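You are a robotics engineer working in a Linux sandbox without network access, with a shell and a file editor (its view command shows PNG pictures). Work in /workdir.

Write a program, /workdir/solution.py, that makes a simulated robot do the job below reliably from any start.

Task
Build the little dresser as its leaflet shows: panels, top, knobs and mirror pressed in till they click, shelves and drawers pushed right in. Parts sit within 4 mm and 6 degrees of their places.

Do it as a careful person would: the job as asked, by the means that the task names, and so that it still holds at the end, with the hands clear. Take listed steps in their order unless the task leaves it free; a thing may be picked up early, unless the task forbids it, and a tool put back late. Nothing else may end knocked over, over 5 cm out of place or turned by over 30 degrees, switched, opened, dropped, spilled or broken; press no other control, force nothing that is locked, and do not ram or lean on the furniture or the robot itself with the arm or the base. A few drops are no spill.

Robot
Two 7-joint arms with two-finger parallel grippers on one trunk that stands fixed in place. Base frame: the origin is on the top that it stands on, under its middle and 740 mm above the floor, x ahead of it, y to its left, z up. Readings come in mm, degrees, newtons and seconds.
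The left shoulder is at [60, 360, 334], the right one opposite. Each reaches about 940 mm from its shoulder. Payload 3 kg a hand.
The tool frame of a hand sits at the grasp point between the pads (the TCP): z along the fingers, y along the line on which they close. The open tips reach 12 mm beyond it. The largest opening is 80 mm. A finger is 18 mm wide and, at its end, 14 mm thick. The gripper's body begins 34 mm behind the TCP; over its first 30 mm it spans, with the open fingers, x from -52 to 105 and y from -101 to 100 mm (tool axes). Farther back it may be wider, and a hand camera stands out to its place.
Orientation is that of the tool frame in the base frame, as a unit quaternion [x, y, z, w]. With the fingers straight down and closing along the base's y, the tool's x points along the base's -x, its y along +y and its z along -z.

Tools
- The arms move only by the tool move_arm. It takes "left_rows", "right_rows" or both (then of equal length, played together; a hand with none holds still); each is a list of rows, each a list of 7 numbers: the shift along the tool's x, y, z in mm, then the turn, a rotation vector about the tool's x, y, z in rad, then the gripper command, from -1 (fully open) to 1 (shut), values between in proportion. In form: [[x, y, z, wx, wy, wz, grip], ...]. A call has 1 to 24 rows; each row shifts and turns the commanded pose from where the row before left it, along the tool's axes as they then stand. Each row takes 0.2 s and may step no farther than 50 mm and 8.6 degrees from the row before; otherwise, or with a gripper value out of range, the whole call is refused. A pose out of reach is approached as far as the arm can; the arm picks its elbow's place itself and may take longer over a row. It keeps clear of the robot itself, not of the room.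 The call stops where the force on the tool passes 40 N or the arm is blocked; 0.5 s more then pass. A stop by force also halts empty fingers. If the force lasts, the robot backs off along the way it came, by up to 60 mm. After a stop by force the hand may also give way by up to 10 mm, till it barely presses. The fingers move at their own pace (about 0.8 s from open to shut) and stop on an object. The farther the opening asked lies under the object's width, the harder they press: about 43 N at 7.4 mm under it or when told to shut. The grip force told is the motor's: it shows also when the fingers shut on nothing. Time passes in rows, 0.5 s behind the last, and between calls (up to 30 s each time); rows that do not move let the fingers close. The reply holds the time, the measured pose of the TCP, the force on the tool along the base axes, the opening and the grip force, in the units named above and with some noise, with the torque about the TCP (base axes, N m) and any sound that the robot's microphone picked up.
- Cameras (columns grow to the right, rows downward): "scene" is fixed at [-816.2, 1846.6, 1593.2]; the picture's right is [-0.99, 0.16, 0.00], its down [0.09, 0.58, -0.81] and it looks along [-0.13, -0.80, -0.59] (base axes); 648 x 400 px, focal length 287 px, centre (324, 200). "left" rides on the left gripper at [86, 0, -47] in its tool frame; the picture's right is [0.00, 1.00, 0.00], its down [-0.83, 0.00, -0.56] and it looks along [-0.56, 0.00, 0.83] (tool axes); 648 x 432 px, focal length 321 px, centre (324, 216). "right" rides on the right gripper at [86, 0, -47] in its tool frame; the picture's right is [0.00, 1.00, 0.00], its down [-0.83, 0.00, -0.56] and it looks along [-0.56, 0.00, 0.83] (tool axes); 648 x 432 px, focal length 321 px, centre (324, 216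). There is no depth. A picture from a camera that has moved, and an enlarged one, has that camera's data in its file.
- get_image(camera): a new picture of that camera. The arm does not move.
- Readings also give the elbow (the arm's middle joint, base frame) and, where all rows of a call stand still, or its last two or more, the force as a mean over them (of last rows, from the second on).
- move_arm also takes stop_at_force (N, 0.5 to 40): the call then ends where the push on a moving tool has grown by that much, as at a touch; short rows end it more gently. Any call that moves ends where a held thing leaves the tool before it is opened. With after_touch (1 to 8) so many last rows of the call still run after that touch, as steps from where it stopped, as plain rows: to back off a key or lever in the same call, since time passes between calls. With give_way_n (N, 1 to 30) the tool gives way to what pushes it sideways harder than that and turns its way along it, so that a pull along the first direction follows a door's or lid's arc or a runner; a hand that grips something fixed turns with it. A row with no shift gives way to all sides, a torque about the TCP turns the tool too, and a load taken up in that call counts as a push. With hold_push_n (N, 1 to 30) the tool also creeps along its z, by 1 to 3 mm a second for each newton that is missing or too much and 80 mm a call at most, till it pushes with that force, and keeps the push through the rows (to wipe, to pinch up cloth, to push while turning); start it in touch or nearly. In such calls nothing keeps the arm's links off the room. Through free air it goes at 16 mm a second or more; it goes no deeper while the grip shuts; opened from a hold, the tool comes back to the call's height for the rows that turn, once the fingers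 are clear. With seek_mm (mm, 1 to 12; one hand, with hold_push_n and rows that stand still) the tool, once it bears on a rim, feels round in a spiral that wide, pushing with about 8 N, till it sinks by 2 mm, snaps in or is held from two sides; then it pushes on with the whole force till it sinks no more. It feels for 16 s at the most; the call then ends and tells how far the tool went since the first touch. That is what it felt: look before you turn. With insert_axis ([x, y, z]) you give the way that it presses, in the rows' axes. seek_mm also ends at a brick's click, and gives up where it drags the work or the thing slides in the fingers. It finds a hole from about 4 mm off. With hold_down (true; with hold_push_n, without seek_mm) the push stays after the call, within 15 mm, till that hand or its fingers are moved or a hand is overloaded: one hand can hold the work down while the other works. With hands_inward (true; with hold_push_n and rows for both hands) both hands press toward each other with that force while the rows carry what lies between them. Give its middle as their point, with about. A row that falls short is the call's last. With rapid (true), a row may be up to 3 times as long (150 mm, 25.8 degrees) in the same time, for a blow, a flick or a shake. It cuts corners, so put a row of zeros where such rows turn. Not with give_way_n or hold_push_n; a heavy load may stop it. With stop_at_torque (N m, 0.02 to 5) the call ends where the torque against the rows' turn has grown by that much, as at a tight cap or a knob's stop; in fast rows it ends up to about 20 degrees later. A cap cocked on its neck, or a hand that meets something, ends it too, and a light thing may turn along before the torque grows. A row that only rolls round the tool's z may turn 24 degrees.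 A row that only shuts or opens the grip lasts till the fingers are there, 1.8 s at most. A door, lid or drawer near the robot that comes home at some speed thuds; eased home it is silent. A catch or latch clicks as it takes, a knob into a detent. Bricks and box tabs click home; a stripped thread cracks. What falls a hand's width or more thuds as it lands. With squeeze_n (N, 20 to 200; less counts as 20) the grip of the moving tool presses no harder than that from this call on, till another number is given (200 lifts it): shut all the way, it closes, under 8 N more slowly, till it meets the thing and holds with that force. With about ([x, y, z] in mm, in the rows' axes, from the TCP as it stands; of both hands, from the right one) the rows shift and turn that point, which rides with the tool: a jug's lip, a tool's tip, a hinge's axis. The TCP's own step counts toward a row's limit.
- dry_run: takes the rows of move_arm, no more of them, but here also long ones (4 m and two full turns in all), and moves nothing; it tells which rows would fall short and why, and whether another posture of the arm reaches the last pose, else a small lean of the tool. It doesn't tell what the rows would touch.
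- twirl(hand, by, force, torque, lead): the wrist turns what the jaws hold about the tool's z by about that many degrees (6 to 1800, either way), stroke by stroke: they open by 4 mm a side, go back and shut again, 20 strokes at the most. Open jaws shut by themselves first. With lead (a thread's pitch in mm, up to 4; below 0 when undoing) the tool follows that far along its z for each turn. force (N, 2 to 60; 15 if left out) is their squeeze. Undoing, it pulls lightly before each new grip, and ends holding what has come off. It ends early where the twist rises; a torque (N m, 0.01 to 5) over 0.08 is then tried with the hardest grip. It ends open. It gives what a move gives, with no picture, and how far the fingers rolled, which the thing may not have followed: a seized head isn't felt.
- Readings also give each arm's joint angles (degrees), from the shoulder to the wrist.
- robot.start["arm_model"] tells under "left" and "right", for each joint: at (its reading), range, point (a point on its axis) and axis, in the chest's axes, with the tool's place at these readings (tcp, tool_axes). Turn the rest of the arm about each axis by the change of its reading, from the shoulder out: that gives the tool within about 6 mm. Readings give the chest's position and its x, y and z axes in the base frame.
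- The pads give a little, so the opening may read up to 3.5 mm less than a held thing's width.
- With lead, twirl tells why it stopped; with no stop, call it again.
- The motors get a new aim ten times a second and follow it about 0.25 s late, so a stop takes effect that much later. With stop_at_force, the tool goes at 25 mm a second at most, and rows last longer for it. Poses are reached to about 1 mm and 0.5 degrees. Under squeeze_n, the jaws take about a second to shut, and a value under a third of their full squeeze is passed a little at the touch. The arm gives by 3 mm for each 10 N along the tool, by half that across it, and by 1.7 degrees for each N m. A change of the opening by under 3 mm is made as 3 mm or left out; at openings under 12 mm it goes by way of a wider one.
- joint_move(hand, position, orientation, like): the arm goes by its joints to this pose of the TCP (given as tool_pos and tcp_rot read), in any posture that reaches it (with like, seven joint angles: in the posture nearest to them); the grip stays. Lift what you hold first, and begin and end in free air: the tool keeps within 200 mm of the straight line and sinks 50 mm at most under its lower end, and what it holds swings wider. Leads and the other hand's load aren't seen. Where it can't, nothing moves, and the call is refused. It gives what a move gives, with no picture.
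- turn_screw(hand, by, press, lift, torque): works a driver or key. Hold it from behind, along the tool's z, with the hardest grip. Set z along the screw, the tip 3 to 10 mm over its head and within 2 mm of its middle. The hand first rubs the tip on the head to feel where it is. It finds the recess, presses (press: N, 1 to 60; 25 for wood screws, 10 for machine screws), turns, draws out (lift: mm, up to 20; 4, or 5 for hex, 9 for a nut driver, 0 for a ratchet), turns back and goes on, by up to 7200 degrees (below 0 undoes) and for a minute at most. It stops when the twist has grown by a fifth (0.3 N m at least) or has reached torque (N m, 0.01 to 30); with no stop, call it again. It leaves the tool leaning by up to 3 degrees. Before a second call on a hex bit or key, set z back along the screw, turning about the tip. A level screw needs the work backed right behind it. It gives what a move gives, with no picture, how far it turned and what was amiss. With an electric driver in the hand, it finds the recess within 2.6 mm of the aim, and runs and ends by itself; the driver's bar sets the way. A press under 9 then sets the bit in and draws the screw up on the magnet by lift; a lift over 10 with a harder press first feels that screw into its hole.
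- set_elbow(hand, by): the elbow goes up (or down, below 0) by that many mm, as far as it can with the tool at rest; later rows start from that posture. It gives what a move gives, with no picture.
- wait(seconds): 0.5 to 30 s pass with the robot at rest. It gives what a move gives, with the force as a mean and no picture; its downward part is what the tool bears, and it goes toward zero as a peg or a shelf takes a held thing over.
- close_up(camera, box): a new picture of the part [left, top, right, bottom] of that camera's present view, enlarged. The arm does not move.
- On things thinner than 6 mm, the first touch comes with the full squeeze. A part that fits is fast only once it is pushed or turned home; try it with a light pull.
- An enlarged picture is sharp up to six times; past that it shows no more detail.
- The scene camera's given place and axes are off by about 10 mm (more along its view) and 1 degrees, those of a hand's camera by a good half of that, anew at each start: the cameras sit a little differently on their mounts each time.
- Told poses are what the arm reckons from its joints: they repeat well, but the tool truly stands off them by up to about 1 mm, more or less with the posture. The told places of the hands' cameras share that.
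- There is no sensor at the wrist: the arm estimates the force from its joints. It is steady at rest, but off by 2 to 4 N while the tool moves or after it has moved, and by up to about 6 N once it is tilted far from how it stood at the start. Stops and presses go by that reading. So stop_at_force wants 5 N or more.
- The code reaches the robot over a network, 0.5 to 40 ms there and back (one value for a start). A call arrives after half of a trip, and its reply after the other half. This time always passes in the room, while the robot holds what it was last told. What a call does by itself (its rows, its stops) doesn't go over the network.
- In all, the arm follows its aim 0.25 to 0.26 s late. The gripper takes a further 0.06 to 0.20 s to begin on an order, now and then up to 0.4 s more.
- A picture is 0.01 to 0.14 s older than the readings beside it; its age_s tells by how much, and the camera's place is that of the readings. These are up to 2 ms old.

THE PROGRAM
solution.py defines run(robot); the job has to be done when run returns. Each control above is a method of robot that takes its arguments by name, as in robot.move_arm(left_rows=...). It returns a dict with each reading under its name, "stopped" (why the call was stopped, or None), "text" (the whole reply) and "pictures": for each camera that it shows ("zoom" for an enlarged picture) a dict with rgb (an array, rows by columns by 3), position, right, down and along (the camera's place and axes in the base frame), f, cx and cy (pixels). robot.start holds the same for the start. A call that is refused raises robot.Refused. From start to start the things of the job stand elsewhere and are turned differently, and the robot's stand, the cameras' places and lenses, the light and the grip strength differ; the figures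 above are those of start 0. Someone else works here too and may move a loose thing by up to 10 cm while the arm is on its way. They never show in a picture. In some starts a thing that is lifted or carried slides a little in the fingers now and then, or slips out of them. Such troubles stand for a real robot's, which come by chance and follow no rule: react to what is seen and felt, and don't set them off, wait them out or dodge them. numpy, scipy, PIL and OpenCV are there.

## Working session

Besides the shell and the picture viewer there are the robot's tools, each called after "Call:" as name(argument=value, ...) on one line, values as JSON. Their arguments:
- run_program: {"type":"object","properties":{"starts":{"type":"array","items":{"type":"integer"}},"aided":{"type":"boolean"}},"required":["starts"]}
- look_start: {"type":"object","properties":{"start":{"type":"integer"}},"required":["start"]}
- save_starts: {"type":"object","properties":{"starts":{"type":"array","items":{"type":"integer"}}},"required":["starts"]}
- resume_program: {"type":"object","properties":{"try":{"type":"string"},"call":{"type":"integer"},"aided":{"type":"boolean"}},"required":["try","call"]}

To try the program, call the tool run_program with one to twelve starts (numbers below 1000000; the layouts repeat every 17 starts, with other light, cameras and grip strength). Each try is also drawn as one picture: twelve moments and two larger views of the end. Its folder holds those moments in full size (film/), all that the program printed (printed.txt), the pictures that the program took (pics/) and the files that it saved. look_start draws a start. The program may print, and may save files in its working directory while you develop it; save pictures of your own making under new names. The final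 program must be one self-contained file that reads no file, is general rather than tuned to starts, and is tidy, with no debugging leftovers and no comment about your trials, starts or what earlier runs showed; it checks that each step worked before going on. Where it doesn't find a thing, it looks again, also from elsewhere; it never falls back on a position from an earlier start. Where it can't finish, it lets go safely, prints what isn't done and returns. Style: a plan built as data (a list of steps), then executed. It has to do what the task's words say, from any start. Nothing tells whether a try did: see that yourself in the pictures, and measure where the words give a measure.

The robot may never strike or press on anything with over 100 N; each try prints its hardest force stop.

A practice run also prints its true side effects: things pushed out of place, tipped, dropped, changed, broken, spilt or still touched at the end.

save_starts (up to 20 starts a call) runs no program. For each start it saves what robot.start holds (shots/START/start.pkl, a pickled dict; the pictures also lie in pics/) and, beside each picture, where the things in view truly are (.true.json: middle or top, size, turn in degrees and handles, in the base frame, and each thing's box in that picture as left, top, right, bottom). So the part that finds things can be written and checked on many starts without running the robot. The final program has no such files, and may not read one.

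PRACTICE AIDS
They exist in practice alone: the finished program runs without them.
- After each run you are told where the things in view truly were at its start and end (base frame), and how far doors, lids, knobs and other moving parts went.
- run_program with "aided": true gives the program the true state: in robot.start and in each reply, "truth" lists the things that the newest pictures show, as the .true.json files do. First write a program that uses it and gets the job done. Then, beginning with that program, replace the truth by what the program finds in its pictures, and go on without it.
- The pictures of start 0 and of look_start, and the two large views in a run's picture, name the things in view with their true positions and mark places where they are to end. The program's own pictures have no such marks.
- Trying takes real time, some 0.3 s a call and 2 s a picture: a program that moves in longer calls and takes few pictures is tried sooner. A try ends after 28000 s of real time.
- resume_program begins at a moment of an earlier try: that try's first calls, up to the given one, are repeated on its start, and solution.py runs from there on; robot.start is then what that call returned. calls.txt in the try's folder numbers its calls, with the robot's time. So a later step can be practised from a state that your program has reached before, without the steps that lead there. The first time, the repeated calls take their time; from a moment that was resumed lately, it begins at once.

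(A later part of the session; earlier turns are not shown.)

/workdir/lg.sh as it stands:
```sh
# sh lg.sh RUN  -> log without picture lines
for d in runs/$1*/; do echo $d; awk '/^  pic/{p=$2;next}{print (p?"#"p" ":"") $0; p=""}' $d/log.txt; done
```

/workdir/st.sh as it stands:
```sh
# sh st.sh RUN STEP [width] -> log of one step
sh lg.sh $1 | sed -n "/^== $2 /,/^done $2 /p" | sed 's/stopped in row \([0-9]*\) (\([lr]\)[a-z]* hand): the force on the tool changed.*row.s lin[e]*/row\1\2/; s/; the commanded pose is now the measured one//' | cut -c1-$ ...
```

Call:
run_program(starts=[186,187,188,189,190,191,192,193,194,195,196,197])

```text
start 186: the program ran to its end; ended at 1190 s after 995 calls; force stops 0; side effects: none; picture: runs/100_start186/film.png
truly, at the start (base frame, mm): dresser plinth middle [398.0, 364.0, 9.0], turned 48.0 degrees; slide-in shelf middle [520.0, 578.0, 49.0], turned 9.0 degrees; slide-in shelf middle [527.0, 538.0, 49.0], turned 9.0 degrees; little drawer middle [196.0, 232.0, 19.0], turned -145.0 degrees; little drawer middle [354.0, 188.0, 19.0], turned 177.0 degrees; little drawer middle [230.0, 47.0, 19.0], turned 161.0 degrees; back panel middle [500.0, 700.0, 80.0], turned 9.0 degrees; side panel middle [507.0, 659.0, 80.0], turned -81.0 degrees; side panel middle [514.0, 619.0, 80.0], turned -81.0 degrees; dresser top middle [219.0, 574.0, 14.0], turned -9.0 degrees; drawer knob middle [481.0, 5.0, 8.0], turned -87.0 degrees; round mirror middle [534.0, 497.0, 57.0], turned 9.0 degrees; dish divider middle [265.0, 795.0, 35.0], turned -180.0 degrees; brush cup middle [155.0, 807.0, 23.0], turned -90.0 degrees; dish divider middle [265.0, 835.0, 35.0], turned -180.0 degrees; dish divider middle [265.0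, 875.0, 35.0], turned -180.0 degrees
truly, at the end (base frame, mm): dresser plinth middle [240.0, 659.0, 9.0], turned -120.0 degrees; little drawer middle [234.0, 662.0, 79.0], turned -120.0 degrees; little drawer middle [233.0, 662.0, 121.0], turned -120.0 degrees; little drawer middle [234.0, 663.0, 37.0], turned -120.0 degrees; side panel middle [208.0, 609.0, 79.0], turned 60.0 degrees; dresser top middle [240.0, 659.0, 154.0], turned -120.0 degrees; drawer knob middle [192.0, 686.0, 79.0], turned 60.0 degrees; drawer knob middle [193.0, 687.0, 37.0], turned 60.0 degrees; drawer knob middle [192.0, 686.0, 121.0], turned 60.0 degrees; round mirror middle [261.0, 647.0, 206.0], turned 60.0 degrees
push drawer 2 in: the drawer is not where it was

start 187: the program ran to its end; ended at 1500 s after 1187 calls; force stops 0; side effects: none; picture: runs/100_start187/film.png
truly, at the start (base frame, mm): dresser plinth middle [429.0, 23.0, 9.0], turned 161.0 degrees; slide-in shelf middle [532.0, 281.0, 49.0], turned 1.0 degrees; slide-in shelf middle [533.0, 240.0, 49.0], turned 1.0 degrees; little drawer middle [262.0, -89.0, 19.0], turned 180.0 degrees; little drawer middle [414.0, -116.0, 19.0], turned -180.0 degrees; little drawer middle [226.0, -234.0, 19.0], turned -146.0 degrees; back panel middle [531.0, 404.0, 80.0], turned 1.0 degrees; side panel middle [531.0, 363.0, 80.0], turned -89.0 degrees; side panel middle [532.0, 322.0, 80.0], turned -89.0 degrees; dresser top middle [257.0, 295.0, 14.0], turned 28.0 degrees; round mirror middle [534.0, 199.0, 57.0], turned 1.0 degrees; dresser leaflet middle [646.0, -58.0, 133.0], turned -90.0 degrees; panel block middle [532.0, 302.0, 10.0], turned -89.0 degrees; knob block middle [425.0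, -219.0, 9.0], turned -72.0 degrees; dish divider middle [265.0, 495.0, 35.0], turned -180.0 degrees; dish divider middle [265.0, 535.0, 35.0], turned -180.0 degrees
truly, at the end (base frame, mm): dresser plinth middle [399.0, 49.0, 9.0], turned 76.0 degrees; slide-in shelf middle [401.0, 49.0, 100.0], turned 76.0 degrees; slide-in shelf middle [401.0, 49.0, 58.0], turned -104.0 degrees; little drawer middle [406.0, 48.0, 121.0], turned 76.0 degrees; little drawer middle [406.0, 47.0, 37.0], turned 76.0 degrees; little drawer middle [407.0, 48.0, 79.0], turned 76.0 degrees; back panel middle [356.0, 60.0, 79.0], turned -104.0 degrees; side panel middle [387.0, -9.0, 79.0], turned -104.0 degrees; side panel middle [416.0, 106.0, 79.0], turned 76.0 degrees; dresser top middle [399.0, 49.0, 154.0], turned 76.0 degrees; drawer knob middle [453.0, 36.0, 79.0], turned 76.0 degrees; drawer knob middle [453.0, 35.0, 37.0], turned -103.0 degrees; drawer knob middle [453.0, 36.0, 121.0], turned 76.0 degrees; round mirror middle [376.0, 55.0, 206.0], turned -104.0 degrees
press knob 3 in: the knob is not where it was
press knob 3 in: the right arm was stopped on its way
press knob 3 in: the knob is not where it was
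press knob 3 in: no grip gets the knob to its place
press knob 3 in: no grip gets the knob to its place
press knob 3 in: no grip gets the knob to its place
press knob 3 in: the knob is not between the fingers
press knob 3 in: the knob is not where it was
stand the dresser up: the plinth is not where it was

start 188: the program ran to its end; ended at 1116 s after 920 calls; force stops 0; side effects: none; picture: runs/100_start188/film.png
truly, at the start (base frame, mm): dresser plinth middle [408.0, 26.0, 9.0], turned -28.0 degrees; slide-in shelf middle [530.0, 276.0, 49.0], turned -13.0 degrees; slide-in shelf middle [520.0, 236.0, 49.0], turned -13.0 degrees; little drawer middle [420.0, -149.0, 19.0], turned 171.0 degrees; little drawer middle [216.0, -212.0, 19.0], turned 163.0 degrees; back panel middle [559.0, 395.0, 80.0], turned -13.0 degrees; side panel middle [549.0, 355.0, 80.0], turned -103.0 degrees; side panel middle [539.0, 316.0, 80.0], turned -103.0 degrees; dresser top middle [362.0, 309.0, 14.0], turned 87.0 degrees; round mirror middle [511.0, 196.0, 57.0], turned -13.0 degrees; dresser leaflet middle [644.0, -65.0, 133.0], turned -90.0 degrees; panel block middle [535.0, 296.0, 10.0], turned -103.0 degrees; knob block middle [426.0, -241.0, 9.0], turned -89.0 degrees; white corner tray middle [469.0, -440.0, 15.0], turned -90.0 degrees
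truly, at the end (base frame, mm): dresser plinth middle [419.0, 79.0, 9.0], turned 89.0 degrees; little drawer middle [426.0, 79.0, 121.0], turned 89.0 degrees; little drawer middle [426.0, 78.0, 79.0], turned 89.0 degrees; little drawer middle [426.0, 79.0, 37.0], turned 89.0 degrees; back panel middle [375.0, 80.0, 79.0], turned 89.0 degrees; side panel middle [420.0, 20.0, 79.0], turned -91.0 degrees; side panel middle [423.0, 138.0, 79.0], turned -91.0 degrees; dresser top middle [419.0, 79.0, 154.0], turned 89.0 degrees; drawer knob middle [474.0, 78.0, 37.0], turned -91.0 degrees; drawer knob middle [474.0, 77.0, 79.0], turned -91.0 degrees; drawer knob middle [474.0, 78.0, 121.0], turned 89.0 degrees; round mirror middle [395.0, 79.0, 206.0], turned -91.0 degrees
press knob 3 in: the knob is not where it was

start 189: the program ran to its end; ended at 1320 s after 1086 calls; force stops 0; side effects: none; picture: runs/100_start189/film.png
truly, at the start (base frame, mm): dresser plinth middle [301.0, 79.0, 9.0], turned 1.0 degrees; slide-in shelf middle [512.0, 288.0, 49.0], turned 19.0 degrees; slide-in shelf middle [526.0, 250.0, 49.0], turned 19.0 degrees; little drawer middle [430.0, -75.0, 19.0], turned 177.0 degrees; little drawer middle [237.0, -247.0, 19.0], turned 170.0 degrees; back panel middle [471.0, 404.0, 80.0], turned 19.0 degrees; side panel middle [485.0, 366.0, 80.0], turned -71.0 degrees; side panel middle [499.0, 327.0, 80.0], turned -71.0 degrees; dresser top middle [302.0, 274.0, 14.0], turned 79.0 degrees; drawer knob middle [468.0, -234.0, 8.0], turned 145.0 degrees; round mirror middle [539.0, 211.0, 57.0], turned 19.0 degrees; dresser leaflet middle [620.0, -88.0, 133.0], turned -91.0 degrees; knob block middle [422.0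, -205.0, 9.0], turned -83.0 degrees; panel block middle [505.0, 308.0, 10.0], turned -71.0 degrees; dish divider middle [265.0, 495.0, 35.0], turned -180.0 degrees; dish divider middle [265.0, 535.0, 35.0], turned -180.0 degrees
truly, at the end (base frame, mm): dresser plinth middle [351.0, 100.0, 9.0], turned 90.0 degrees; little drawer middle [359.0, 100.0, 37.0], turned 90.0 degrees; little drawer middle [358.0, 101.0, 121.0], turned 90.0 degrees; little drawer middle [359.0, 100.0, 79.0], turned 90.0 degrees; back panel middle [307.0, 100.0, 79.0], turned -90.0 degrees; side panel middle [354.0, 159.0, 79.0], turned -90.0 degrees; side panel middle [354.0, 41.0, 79.0], turned -90.0 degrees; dresser top middle [351.0, 100.0, 154.0], turned 90.0 degrees; drawer knob middle [406.0, 100.0, 79.0], turned 90.0 degrees; drawer knob middle [406.0, 100.0, 37.0], turned 87.0 degrees; drawer knob middle [406.0, 100.0, 121.0], turned -90.0 degrees; round mirror middle [327.0, 100.0, 206.0], turned -91.0 degrees
push drawer 1 in: the drawer is not between the fingers
push drawer 1 in: the drawer is not where it was
press knob 3 in: no grip gets the knob to its place

start 190: the program ran to its end; ended at 1160 s after 988 calls; force stops 0; side effects: none; picture: runs/100_start190/film.png
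truly, at the start (base frame, mm): dresser plinth middle [233.0, 89.0, 9.0], turned -98.0 degrees; slide-in shelf middle [446.0, 232.0, 49.0], turned -4.0 degrees; slide-in shelf middle [443.0, 191.0, 49.0], turned -4.0 degrees; little drawer middle [200.0, -77.0, 19.0], turned -175.0 degrees; little drawer middle [442.0, -46.0, 19.0], turned 166.0 degrees; little drawer middle [210.0, -226.0, 19.0], turned -152.0 degrees; back panel middle [455.0, 355.0, 80.0], turned -4.0 degrees; side panel middle [452.0, 314.0, 80.0], turned -94.0 degrees; side panel middle [449.0, 273.0, 80.0], turned -94.0 degrees; dresser top middle [278.0, 278.0, 14.0], turned -78.0 degrees; round mirror middle [440.0, 150.0, 57.0], turned -4.0 degrees; dresser leaflet middle [641.0, -52.0, 133.0], turned -89.0 degrees; panel block middle [447.0, 252.0, 10.0], turned -94.0 degrees; dish divider middle [265.0, 495.0, 35.0], turned -180.0 degrees; knob block middle [430.0, -230.0, 9.0], turned -90.0 degrees; dish divider middle [265.0, 535.0, 35.0], turned -180.0 degrees
truly, at the end (base frame, mm): dresser plinth middle [324.0, 63.0, 9.0], turned 75.0 degrees; slide-in shelf middle [327.0, 62.0, 58.0], turned 75.0 degrees; slide-in shelf middle [326.0, 62.0, 100.0], turned 75.0 degrees; little drawer middle [331.0, 60.0, 121.0], turned 75.0 degrees; little drawer middle [332.0, 61.0, 79.0], turned 75.0 degrees; little drawer middle [331.0, 60.0, 37.0], turned 75.0 degrees; back panel middle [281.0, 74.0, 79.0], turned 75.0 degrees; side panel middle [342.0, 119.0, 79.0], turned 75.0 degrees; side panel middle [311.0, 5.0, 79.0], turned 75.0 degrees; dresser top middle [324.0, 63.0, 154.0], turned 75.0 degrees; drawer knob middle [377.0, 48.0, 37.0], turned -105.0 degrees; drawer knob middle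 [378.0, 48.0, 121.0], turned -105.0 degrees; drawer knob middle [378.0, 49.0, 79.0], turned -105.0 degrees; round mirror middle [301.0, 69.0, 206.0], turned -105.0 degrees
push drawer 1 in: the left arm does not get there
stand the dresser up: the plinth has shifted

start 191: the program ran to its end; ended at 1139 s after 621 calls; force stops 0; side effects: none; picture: runs/100_start191/film.png
truly, at the start (base frame, mm): dresser plinth middle [341.0, 462.0, 9.0], turned 151.0 degrees; slide-in shelf middle [497.0, 671.0, 49.0], turned -8.0 degrees; slide-in shelf middle [492.0, 630.0, 49.0], turned -8.0 degrees; little drawer middle [236.0, 303.0, 19.0], turned 180.0 degrees; little drawer middle [444.0, 301.0, 19.0], turned 179.0 degrees; little drawer middle [284.0, 149.0, 19.0], turned -179.0 degrees; back panel middle [514.0, 793.0, 80.0], turned -8.0 degrees; side panel middle [508.0, 752.0, 80.0], turned -98.0 degrees; side panel middle [503.0, 712.0, 80.0], turned -98.0 degrees; dresser top middle [182.0, 661.0, 14.0], turned -104.0 degrees; drawer knob middle [512.0, 86.0, 8.0], turned 35.0 degrees; round mirror middle [486.0, 590.0, 57.0], turned -8.0 degrees; bearing ball middle [10.0, 870.0, 16.0], turned 90.0 degrees; brush cup middle [80.0, 907.0, 23.0], turned -90.0 degrees; brush cup middle [155.0, 907.0, 23.0], turned -90.0 degrees; dresser leaflet middle [627.0, 328.0, 133.0], turned -88.0 degrees
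truly, at the end (base frame, mm): dresser plinth middle [341.0, 463.0, 9.0], turned 152.0 degrees; slide-in shelf middle [495.0, 649.0, 49.0], turned -6.0 degrees; slide-in shelf middle [491.0, 610.0, 49.0], turned -6.0 degrees; little drawer middle [236.0, 303.0, 19.0], turned 180.0 degrees; little drawer middle [284.0, 149.0, 19.0], turned -179.0 degrees; back panel middle [320.0, 424.0, 79.0], turned 152.0 degrees; side panel middle [603.0, 590.0, 44.0], turned -77.0 degrees; side panel middle [395.0, 438.0, 79.0], turned 152.0 degrees; dresser top middle [182.0, 661.0, 14.0], turned -104.0 degrees; drawer knob middle [451.0, 125.0, 8.0], turned -118.0 degrees; round mirror middle [487.0, 567.0, 57.0], turned -5.0 degrees; dish divider middle [265.0, 975.0, 35.0], turned -180.0 degrees; dish divider middle [265.0, 935.0, 35.0], turned -180.0 degrees; dish divider middle [265.0, 1015.0, 35.0], turned -180.0 degrees; dish divider middle [265.0, 895.0, 35.0], turned -180.0 degrees; carousel leaflet middle [458.0, 1150.0, 133.0], turned -90.0 degrees
press the left side in: the left hand did not get where it should
press the left side in: the side is not where it was
press the left side in: no grip gets the side to its place
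press the left side in: no grip gets the side to its place
press the left side in: the side is not between the fingers
press the left side in: the side is not between the fingers
press the left side in: the side is not between the fingers
press the left side in: the side is not between the fingers
press the right side in: the panel block is not where it was
press the right side in: the panel block is not where it was
press the right side in: the panel block is not where it was
press the right side in: the panel block is not where it was
press the right side in: the panel block is not where it was
press the right side in: the panel block is not where it was
press the right side in: the panel block is not where it was
 * lets_go)
                             ~~~~~~~~~~~~~^^^^^^^^^^^^^^^^^^^^^^^^^^^^^^^^^^^^^^^^^^^^^^
  File "solution.py", line 973, in postures
    return [(cost, q) for _, cost, q in self.follow(np.array([trace(poses, 40, 10)]), seeds, load, skip, beside)]
                                        ~~~~~~~~~~~^^^^^^^^^^^^^^^^^^^^^^^^^^^^^^^^^^^^^^^^^^^^^^^^^^^^^^^^^^^^^
  File "solution.py", line 950, in follow
    q, good = arm.solve(ways[which, -1], q, 28, 0.3)
              ~~~~~~~~~^^^^^^^^^^^^^^^^^^^^^^^^^^^^^
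  File "solution.py", line 291, in solve
    turn = Rot.from_matrix(goal[..., :3, :3] @ T[:, :3, :3].transpose(0, 2, 1)).as_rotvec()
                                               ~~~~~~~~~~~~~~~~~~~~~~^^^^^^^^^
  File "solution.py", line 2651, in _alarm
    def _alarm(*a): raise RuntimeError('too slow')
                    ^^^^^^^^^^^^^^^^^^^^^^^^^^^^^^
RuntimeError: too slow

start 192: the program ran to its end; ended at 1366 s after 1147 calls; force stops 0; side effects: none; picture: runs/100_start192/film.png
truly, at the start (base frame, mm): dresser plinth middle [319.0, 146.0, 9.0], turned -29.0 degrees; slide-in shelf middle [460.0, 395.0, 49.0], turned 29.0 degrees; slide-in shelf middle [480.0, 359.0, 49.0], turned 29.0 degrees; little drawer middle [262.0, -21.0, 19.0], turned 178.0 degrees; little drawer middle [423.0, 1.0, 19.0], turned -176.0 degrees; little drawer middle [256.0, -136.0, 19.0], turned -179.0 degrees; back panel middle [401.0, 503.0, 80.0], turned 29.0 degrees; side panel middle [421.0, 467.0, 80.0], turned -61.0 degrees; side panel middle [440.0, 431.0, 80.0], turned -61.0 degrees; dresser top middle [233.0, 455.0, 14.0], turned 167.0 degrees; round mirror middle [499.0, 323.0, 57.0], turned 29.0 degrees; dresser leaflet middle [622.0, 15.0, 133.0], turned -88.0 degrees; dish divider middle [265.0, 595.0, 35.0], turned -180.0 degrees; panel block middle [450.0, 413.0, 10.0], turned -61.0 degrees; dish divider middle [265.0, 635.0, 35.0], turned -180.0 degrees; knob block middle [430.0, -130.0, 9.0], turned -90.0 degrees
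truly, at the end (base frame, mm): dresser plinth middle [332.0, 118.0, 9.0], turned 91.0 degrees; little drawer middle [339.0, 118.0, 79.0], turned 91.0 degrees; little drawer middle [340.0, 119.0, 121.0], turned 90.0 degrees; little drawer middle [339.0, 118.0, 37.0], turned 91.0 degrees; back panel middle [288.0, 117.0, 79.0], turned 91.0 degrees; side panel middle [334.0, 177.0, 79.0], turned -89.0 degrees; side panel middle [335.0, 59.0, 79.0], turned -89.0 degrees; dresser top middle [332.0, 118.0, 154.0], turned 90.0 degrees; drawer knob middle [387.0, 119.0, 79.0], turned -89.0 degrees; drawer knob middle [388.0, 119.0, 121.0], turned 90.0 degrees; drawer knob middle [387.0, 119.0, 37.0], turned -89.0 degrees; round mirror middle [308.0, 118.0, 206.0], turned -90.0 degrees
push drawer 2 in: the drawer is not between the fingers
push drawer 2 in: the drawer is not where it was
press knob 2 in: the knob has slid in the fingers

start 193: the program ran to its end; ended at 1360 s after 1116 calls; force stops 0; side effects: none; picture: runs/100_start193/film.png
truly, at the start (base frame, mm): dresser plinth middle [295.0, 139.0, 9.0], turned -120.0 degrees; slide-in shelf middle [495.0, 375.0, 49.0], turned -1.0 degrees; slide-in shelf middle [495.0, 334.0, 49.0], turned -1.0 degrees; little drawer middle [250.0, -20.0, 19.0], turned 177.0 degrees; little drawer middle [425.0, -14.0, 19.0], turned -180.0 degrees; little drawer middle [256.0, -163.0, 19.0], turned 174.0 degrees; back panel middle [497.0, 498.0, 80.0], turned -1.0 degrees; side panel middle [497.0, 457.0, 80.0], turned -91.0 degrees; side panel middle [496.0, 416.0, 80.0], turned -91.0 degrees; dresser top middle [265.0, 412.0, 14.0], turned 26.0 degrees; drawer knob middle [380.0, -108.0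, 20.0], turned -126.0 degrees; round mirror middle [494.0, 293.0, 57.0], turned -1.0 degrees; dresser leaflet middle [626.0, 30.0, 133.0], turned -90.0 degrees; panel block middle [496.0, 396.0, 10.0], turned -91.0 degrees; dish divider middle [265.0, 595.0, 35.0], turned -180.0 degrees; dish divider middle [265.0, 635.0, 35.0], turned -180.0 degrees
truly, at the end (base frame, mm): dresser plinth middle [416.0, 121.0, 9.0], turned 90.0 degrees; little drawer middle [424.0, 122.0, 121.0], turned 90.0 degrees; little drawer middle [423.0, 122.0, 79.0], turned 90.0 degrees; little drawer middle [423.0, 122.0, 37.0], turned 90.0 degrees; back panel middle [372.0, 121.0, 79.0], turned 90.0 degrees; side panel middle [419.0, 180.0, 79.0], turned 90.0 degrees; side panel middle [419.0, 62.0, 79.0], turned 90.0 degrees; dresser top middle [416.0, 121.0, 154.0], turned 90.0 degrees; drawer knob middle [472.0, 122.0, 121.0], turned -90.0 degrees; drawer knob middle [471.0, 122.0, 79.0], turned -90.0 degrees; drawer knob middle [471.0, 122.0, 37.0], turned -88.0 degrees; round mirror middle [392.0, 121.0, 206.0], turned -90.0 degrees
press the left side in: the left hand did not get where it should
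press the left side in: the side is not where it was
press the right side in: the plinth has shifted
press the top on: something keeps the fingers from the top
press the top on: the top is not where it was
push drawer 2 in: the right hand did not get where it should
push drawer 2 in: the drawer is not where it was

start 194: the program ran to its end; ended at 1184 s after 978 calls; force stops 0; side effects: none; picture: runs/100_start194/film.png
truly, at the start (base frame, mm): dresser plinth middle [238.0, 113.0, 9.0], turned 44.0 degrees; slide-in shelf middle [441.0, 237.0, 49.0], turned -3.0 degrees; slide-in shelf middle [439.0, 196.0, 49.0], turned -3.0 degrees; little drawer middle [200.0, -88.0, 19.0], turned 155.0 degrees; little drawer middle [420.0, -116.0, 19.0], turned -178.0 degrees; little drawer middle [228.0, -253.0, 19.0], turned 167.0 degrees; back panel middle [447.0, 360.0, 80.0], turned -3.0 degrees; side panel middle [445.0, 319.0, 80.0], turned -93.0 degrees; side panel middle [443.0, 278.0, 80.0], turned -93.0 degrees; dresser top middle [233.0, 328.0, 14.0], turned -71.0 degrees; round mirror middle [438.0, 155.0, 57.0], turned -3.0 degrees; dresser leaflet middle [646.0, -77.0, 133.0], turned -91.0 degrees; knob block middle [446.0, -243.0, 9.0], turned -92.0 degrees; panel block middle [442.0, 257.0, 10.0], turned -93.0 degrees; dish divider middle [265.0, 495.0, 35.0], turned -180.0 degrees; dish divider middle [265.0, 535.0, 35.0], turned -180.0 degrees
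truly, at the end (base frame, mm): dresser plinth middle [356.0, 43.0, 9.0], turned 74.0 degrees; little drawer middle [363.0, 40.0, 121.0], turned 74.0 degrees; little drawer middle [363.0, 41.0, 79.0], turned 74.0 degrees; little drawer middle [363.0, 41.0, 37.0], turned 74.0 degrees; back panel middle [314.0, 55.0, 79.0], turned -106.0 degrees; side panel middle [375.0, 99.0, 79.0], turned -106.0 degrees; side panel middle [343.0, -15.0, 79.0], turned 75.0 degrees; dresser top middle [356.0, 43.0, 154.0], turned 74.0 degrees; drawer knob middle [409.0, 28.0, 37.0], turned -106.0 degrees; drawer knob middle [410.0, 28.0, 79.0], turned -106.0 degrees; drawer knob middle [409.0, 28.0, 121.0], turned 74.0 degrees; round mirror middle [333.0, 49.0, 206.0], turned -105.0 degrees
press the top on: the right arm does not get there

start 195: the program ran to its end; ended at 1294 s after 1064 calls; force stops 0; side effects: none; picture: runs/100_start195/film.png
truly, at the start (base frame, mm): dresser plinth middle [373.0, 94.0, 9.0], turned 28.0 degrees; slide-in shelf middle [465.0, 300.0, 49.0], turned 15.0 degrees; slide-in shelf middle [476.0, 260.0, 49.0], turned 15.0 degrees; little drawer middle [436.0, -121.0, 19.0], turned 177.0 degrees; little drawer middle [229.0, -240.0, 19.0], turned -157.0 degrees; back panel middle [434.0, 419.0, 80.0], turned 15.0 degrees; side panel middle [445.0, 379.0, 80.0], turned -75.0 degrees; side panel middle [455.0, 340.0, 80.0], turned -75.0 degrees; dresser top middle [262.0, 284.0, 14.0], turned -22.0 degrees; drawer knob middle [408.0, -192.0, 8.0], turned 178.0 degrees; drawer knob middle [475.0, -296.0, 8.0], turned 108.0 degrees; round mirror middle [486.0, 221.0, 57.0], turned 15.0 degrees; dresser leaflet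 middle [628.0, -66.0, 133.0], turned -89.0 degrees; panel block middle [460.0, 320.0, 10.0], turned -75.0 degrees; knob block middle [430.0, -230.0, 9.0], turned -90.0 degrees; dish divider middle [265.0, 495.0, 35.0], turned -180.0 degrees
truly, at the end (base frame, mm): dresser plinth middle [418.0, 81.0, 9.0], turned 90.0 degrees; little drawer middle [426.0, 81.0, 121.0], turned 90.0 degrees; little drawer middle [426.0, 81.0, 79.0], turned 90.0 degrees; little drawer middle [425.0, 81.0, 37.0], turned 90.0 degrees; back panel middle [374.0, 81.0, 79.0], turned 90.0 degrees; side panel middle [421.0, 140.0, 79.0], turned 90.0 degrees; side panel middle [421.0, 22.0, 79.0], turned -90.0 degrees; dresser top middle [418.0, 81.0, 154.0], turned 90.0 degrees; drawer knob middle [473.0, 81.0, 37.0], turned -90.0 degrees; drawer knob middle [473.0, 82.0, 79.0], turned -90.0 degrees; drawer knob middle [473.0, 81.0, 121.0], turned -90.0 degrees; round mirror middle [394.0, 81.0, 206.0], turned -90.0 degrees
push drawer 2 in: the drawer is not between the fingers
push drawer 2 in: the drawer is not where it was

start 196: the program ran to its end; ended at 1434 s after 1174 calls; force stops 0; side effects: none; picture: runs/100_start196/film.png
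truly, at the start (base frame, mm): dresser plinth middle [247.0, 50.0, 9.0], turned -59.0 degrees; slide-in shelf middle [490.0, 270.0, 49.0], turned 6.0 degrees; slide-in shelf middle [494.0, 229.0, 49.0], turned 6.0 degrees; little drawer middle [263.0, -113.0, 19.0], turned 166.0 degrees; little drawer middle [415.0, -60.0, 19.0], turned 176.0 degrees; little drawer middle [238.0, -267.0, 19.0], turned 175.0 degrees; back panel middle [478.0, 393.0, 80.0], turned 6.0 degrees; side panel middle [482.0, 352.0, 80.0], turned -84.0 degrees; side panel middle [486.0, 311.0, 80.0], turned -84.0 degrees; dresser top middle [305.0, 320.0, 14.0], turned -27.0 degrees; drawer knob middle [444.0, -208.0, 8.0], turned 135.0 degrees; drawer knob middle [481.0, -201.0, 8.0], turned 120.0 degrees; round mirror middle [498.0, 189.0, 57.0], turned 6.0 degrees; dresser leaflet middle [627.0, -95.0, 133.0], turned -88.0 degrees; panel block middle [488.0, 291.0, 10.0], turned -84.0 degrees; knob block middle [427.0, -244.0, 9.0], turned -88.0 degrees
truly, at the end (base frame, mm): dresser plinth middle [334.0, 99.0, 9.0], turned 89.0 degrees; little drawer middle [342.0, 99.0, 37.0], turned 89.0 degrees; little drawer middle [343.0, 99.0, 121.0], turned 90.0 degrees; little drawer middle [342.0, 99.0, 79.0], turned 89.0 degrees; back panel middle [290.0, 99.0, 79.0], turned 90.0 degrees; side panel middle [338.0, 158.0, 79.0], turned 89.0 degrees; side panel middle [337.0, 40.0, 79.0], turned -90.0 degrees; dresser top middle [334.0, 99.0, 154.0], turned 90.0 degrees; drawer knob middle [390.0, 98.0, 37.0], turned -91.0 degrees; drawer knob middle [390.0, 98.0, 121.0], turned -90.0 degrees; drawer knob middle [390.0, 99.0, 79.0], turned 89.0 degrees; round mirror middle [310.0,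 99.0, 206.0], turned -90.0 degrees
push drawer 2 in: the left arm was stopped on its way
push drawer 2 in: the drawer is not where it was
press knob 2 in: no grip gets the knob to its place
press knob 3 in: the right arm was stopped on its way
press knob 3 in: the knob is not where it was

start 197: the program ran to its end; ended at 1190 s after 1015 calls; force stops 0; side effects: none; picture: runs/100_start197/film.png
truly, at the start (base frame, mm): dresser plinth middle [393.0, 31.0, 9.0], turned -24.0 degrees; slide-in shelf middle [493.0, 295.0, 49.0], turned -6.0 degrees; slide-in shelf middle [488.0, 254.0, 49.0], turned -6.0 degrees; little drawer middle [194.0, -7.0, 19.0], turned -171.0 degrees; little drawer middle [411.0, -113.0, 19.0], turned -179.0 degrees; back panel middle [506.0, 417.0, 80.0], turned -6.0 degrees; side panel middle [502.0, 377.0, 80.0], turned -96.0 degrees; side panel middle [497.0, 336.0, 80.0], turned -96.0 degrees; dresser top middle [305.0, 214.0, 14.0], turned 17.0 degrees; round mirror middle [484.0, 214.0, 57.0], turned -6.0 degrees; dresser leaflet middle [623.0, -62.0, 133.0], turned -92.0 degrees; panel block middle [495.0, 316.0, 10.0], turned -96.0 degrees; knob block middle [420.0, -212.0, 9.0], turned -86.0 degrees; dish divider middle [265.0, 495.0, 35.0], turned -180.0 degrees; dish divider middle [265.0, 535.0, 35.0], turned -180.0 degrees; dish divider middle [265.0, 575.0, 35.0], turned -180.0 degrees
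truly, at the end (base frame, mm): dresser plinth middle [417.0, 43.0, 9.0], turned 74.0 degrees; little drawer middle [425.0, 41.0, 121.0], turned 74.0 degrees; little drawer middle [424.0, 40.0, 79.0], turned 74.0 degrees; little drawer middle [425.0, 41.0, 37.0], turned 74.0 degrees; back panel middle [375.0, 55.0, 79.0], turned 74.0 degrees; side panel middle [404.0, -15.0, 79.0], turned -106.0 degrees; side panel middle [436.0, 99.0, 79.0], turned -106.0 degrees; dresser top middle [417.0, 43.0, 154.0], turned 74.0 degrees; drawer knob middle [470.0, 27.0, 79.0], turned 74.0 degrees; drawer knob middle [471.0, 28.0, 37.0], turned -106.0 degrees; drawer knob middle [471.0, 28.0, 121.0], turned 74.0 degrees; round mirror middle [394.0, 49.0, 206.0], turned -106.0 degrees
```

```bash
cd /workdir && sh st.sh 100_start191 2 | grep -v "  press\|^shows" | cut -c1-190 | head -50; echo ....; sh st.sh 100_start191 3 | cut -c1-190 | head -40
```

```text
== 2 press the left side in
carry side left 7.47 [0.0 0.0 116.0 -178.5 -0.0 23.5] False
#29 measure panel block 0.83 [0.8 -0.9 0.1 0.0 -0.1 0.0]
adjust side 0.83 [-0.4 -0.0 -0.1 0.0 0.0 -0.1]
grip side left 4.80 [-0.1 0.2 -0.1 0.4 -0.0 -0.2]
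  STOP 208.50 stopped in row 4 (left hand): the held thing left the tool None [-102.2 64.2 93.7 105.2 -65.9 101.4 -184.8] [502.4 711.9 267.2 -176.6 12.0 23.0] [1.2 -0.8 -
TROUBLE the left hand did not get where it should
LOST side 0.00 ['heard: snap']
TROUBLE the side is not where it was
#33 again side [499.3 727.4 0.0] 4 0.74 187.38 [495.9 713.9 26.0 -19.1 4.8 -7.3]
TROUBLE no grip gets the side to its place
TROUBLE no grip gets the side to its place
carry side left 9.14 [0.0 0.0 116.0 0.0 180.0 0.0] False
#34 measure side 0.84 [0.2 0.6 0.0 0.1 -0.0 -0.5]
grip side left 15.20 [0.1 1.5 -1.1 -0.5 -0.0 -0.3]
TROUBLE the side is not between the fingers
carry side left 7.40 [0.0 0.0 116.0 -0.0 -165.0 -0.0] False
#35 measure side 0.74 [-0.4 -5.8 -0.0 0.0 -0.0 1.0]
grip side left 15.20 [1.0 1.7 -1.0 -1.1 -0.2 -0.6]
TROUBLE the side is not between the fingers
shove side False [546.2 704.6 108.3 -138.7 -84.3 14.9] [-44.4 23.0 0.0]
#39 again side [470.4 730.5 0.0] 4 0.74 215.54 [471.5 722.3 27.9 1.0 20.0 172.9]
#40 measure panel block 0.68 [-1.2 -7.6 0.1 -0.0 -0.0 0.4]
carry side left 7.54 [0.0 0.0 116.0 178.5 0.0 23.5] False
#41 measure side 0.82 [0.3 0.2 -0.0 -0.0 0.0 -0.4]
grip side left 10.70 [0.2 0.4 0.5 -0.6 0.1 -0.4]
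TROUBLE the side is not between the fingers
carry side left 7.01 [0.0 0.0 116.0 173.9 0.0 46.6] False
#42 measure side 0.54 [1.3 -4.9 0.0 0.1 -0.0 -0.0]
grip side left 10.70 [0.4 0.3 -0.0 -0.6 -0.3 -0.9]
TROUBLE the side is not between the fingers
carry side left 8.87 [37.0 0.0 112.0 180.0 0.0 0.0] False
#43 measure side 0.55 [-3.2 -4.1 0.0 0.0 -0.0 -1.8]
grip side left 4.40 [-0.4 -0.0 0.4 0.1 0.1 0.3]
#44 measure plinth 0.86 [-0.3 0.5 0.2 0.0 0.0 0.7]
#45 in hand side 0.85 [-0.0 0.3 -0.0 -0.1 -0.0 0.1]
#46 in hand side 0.80 [0.1 0.1 0.0 -0.0 0.1 -0.0]
measure plinth 0.84 [0.2 -0.0 0.1 0.0 0.1 0.0]
entered 2.42 [-0.4 0.4 -1.8]
in 2.58 []
#47 measure plinth 0.74 [1.1 0.8 0.2 -0.1 -0.1 0.6]
adjust side 0.81 [-0.9 -0.2 -0.3 -0.1 0.0 -0.1]
pushed 3.13 ['heard: snap']
#48 adjust side 0.80 [2.0 0.1 0.0 0.0 0.0 0.1]
done 2 True clock 485.30 cpu 78.20
....
== 3 press the right side in
carry side left 8.82 [0.0 0.0 116.0 -0.0 -150.0 -0.0] False
#49 measure panel block 0.41 [-2.2 -14.3 -0.1 -0.1 0.0 1.7]
TROUBLE the panel block is not where it was
#53 again panel block [507.2 641.3 0.0] 4 0.51 135.04 [497.3 669.0 -0.6 -0.0 -0.2 -5.6]
carry side left 9.10 [0.0 0.0 116.0 -0.0 -150.0 -0.0] False
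#54 measure panel block 0.48 [-0.0 0.1 -0.1 -0.0 0.0 -0.1]
TROUBLE the panel block is not where it was
#58 again panel block [507.8 641.8 0.0] 4 0.50 110.38 [497.3 668.8 -0.6 -0.1 -0.2 -5.7]
carry side left 9.06 [0.0 0.0 116.0 -0.0 -150.0 -0.0] False
#59 measure panel block 0.48 [0.1 0.3 -0.2 -0.1 0.0 -0.1]
TROUBLE the panel block is not where it was
#63 again panel block [507.5 643.3 0.0] 4 0.50 104.45 [497.3 669.1 -0.8 0.0 -0.4 -5.6]
#66 again panel block [204.9 975.5 0.0] 4 0.30 -31.26 [203.6 995.4 330.8 138.8 -65.3 46.7]
#71 again panel block [256.4 907.0 0.0] 4 0.54 122.45 [497.2 669.0 -0.2 0.3 -0.1 -5.7]
carry side left 9.15 [0.0 0.0 116.0 -0.0 -150.0 -0.0] False
#72 measure panel block 0.47 [-0.1 0.5 -0.2 -0.1 0.0 -0.1]
TROUBLE the panel block is not where it was
#76 again panel block [507.9 642.1 0.0] 4 0.50 108.48 [497.3 668.9 -0.7 -0.0 -0.2 -5.6]
carry side left 8.91 [0.0 0.0 116.0 173.9 0.0 46.6] False
#77 measure panel block 0.46 [-0.2 0.2 -0.1 -0.0 -0.0 -0.1]
TROUBLE the panel block is not where it was
#81 again panel block [507.0 643.4 0.0] 4 0.50 106.69 [497.4 669.2 -0.6 0.0 -0.0 -5.7]
carry side left 9.01 [0.0 0.0 116.0 173.9 0.0 46.6] False
#82 measure panel block 0.46 [-0.4 0.0 -0.1 -0.0 -0.0 -0.1]
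TROUBLE the panel block is not where it was
#86 again panel block [506.5 643.6 0.0] 4 0.49 93.55 [497.4 669.2 -0.8 0.1 -0.2 -5.6]
#91 again panel block [255.9 907.8 0.0] 4 0.54 121.99 [497.0 669.7 0.2 0.2 -0.3 -5.6]
carry side left 8.92 [0.0 0.0 116.0 -0.0 -150.0 -0.0] False
#92 measure panel block 0.48 [0.3 -0.1 -0.2 -0.1 -0.0 -0.1]
TROUBLE the panel block is not where it was
#96 again panel block [508.0 642.2 0.0] 4 0.49 94.02 [497.4 668.9 -0.7 -0.1 -0.2 -5.7]
#99 again panel block [205.0 974.2 0.0] 4 0.29 -25.91 [212.8 987.3 356.5 148.9 -50.4 19.6]
#104 again panel block [254.6 907.6 0.0] 4 0.55 136.30 [497.3 669.2 0.1 0.2 -0.3 -5.6]
```

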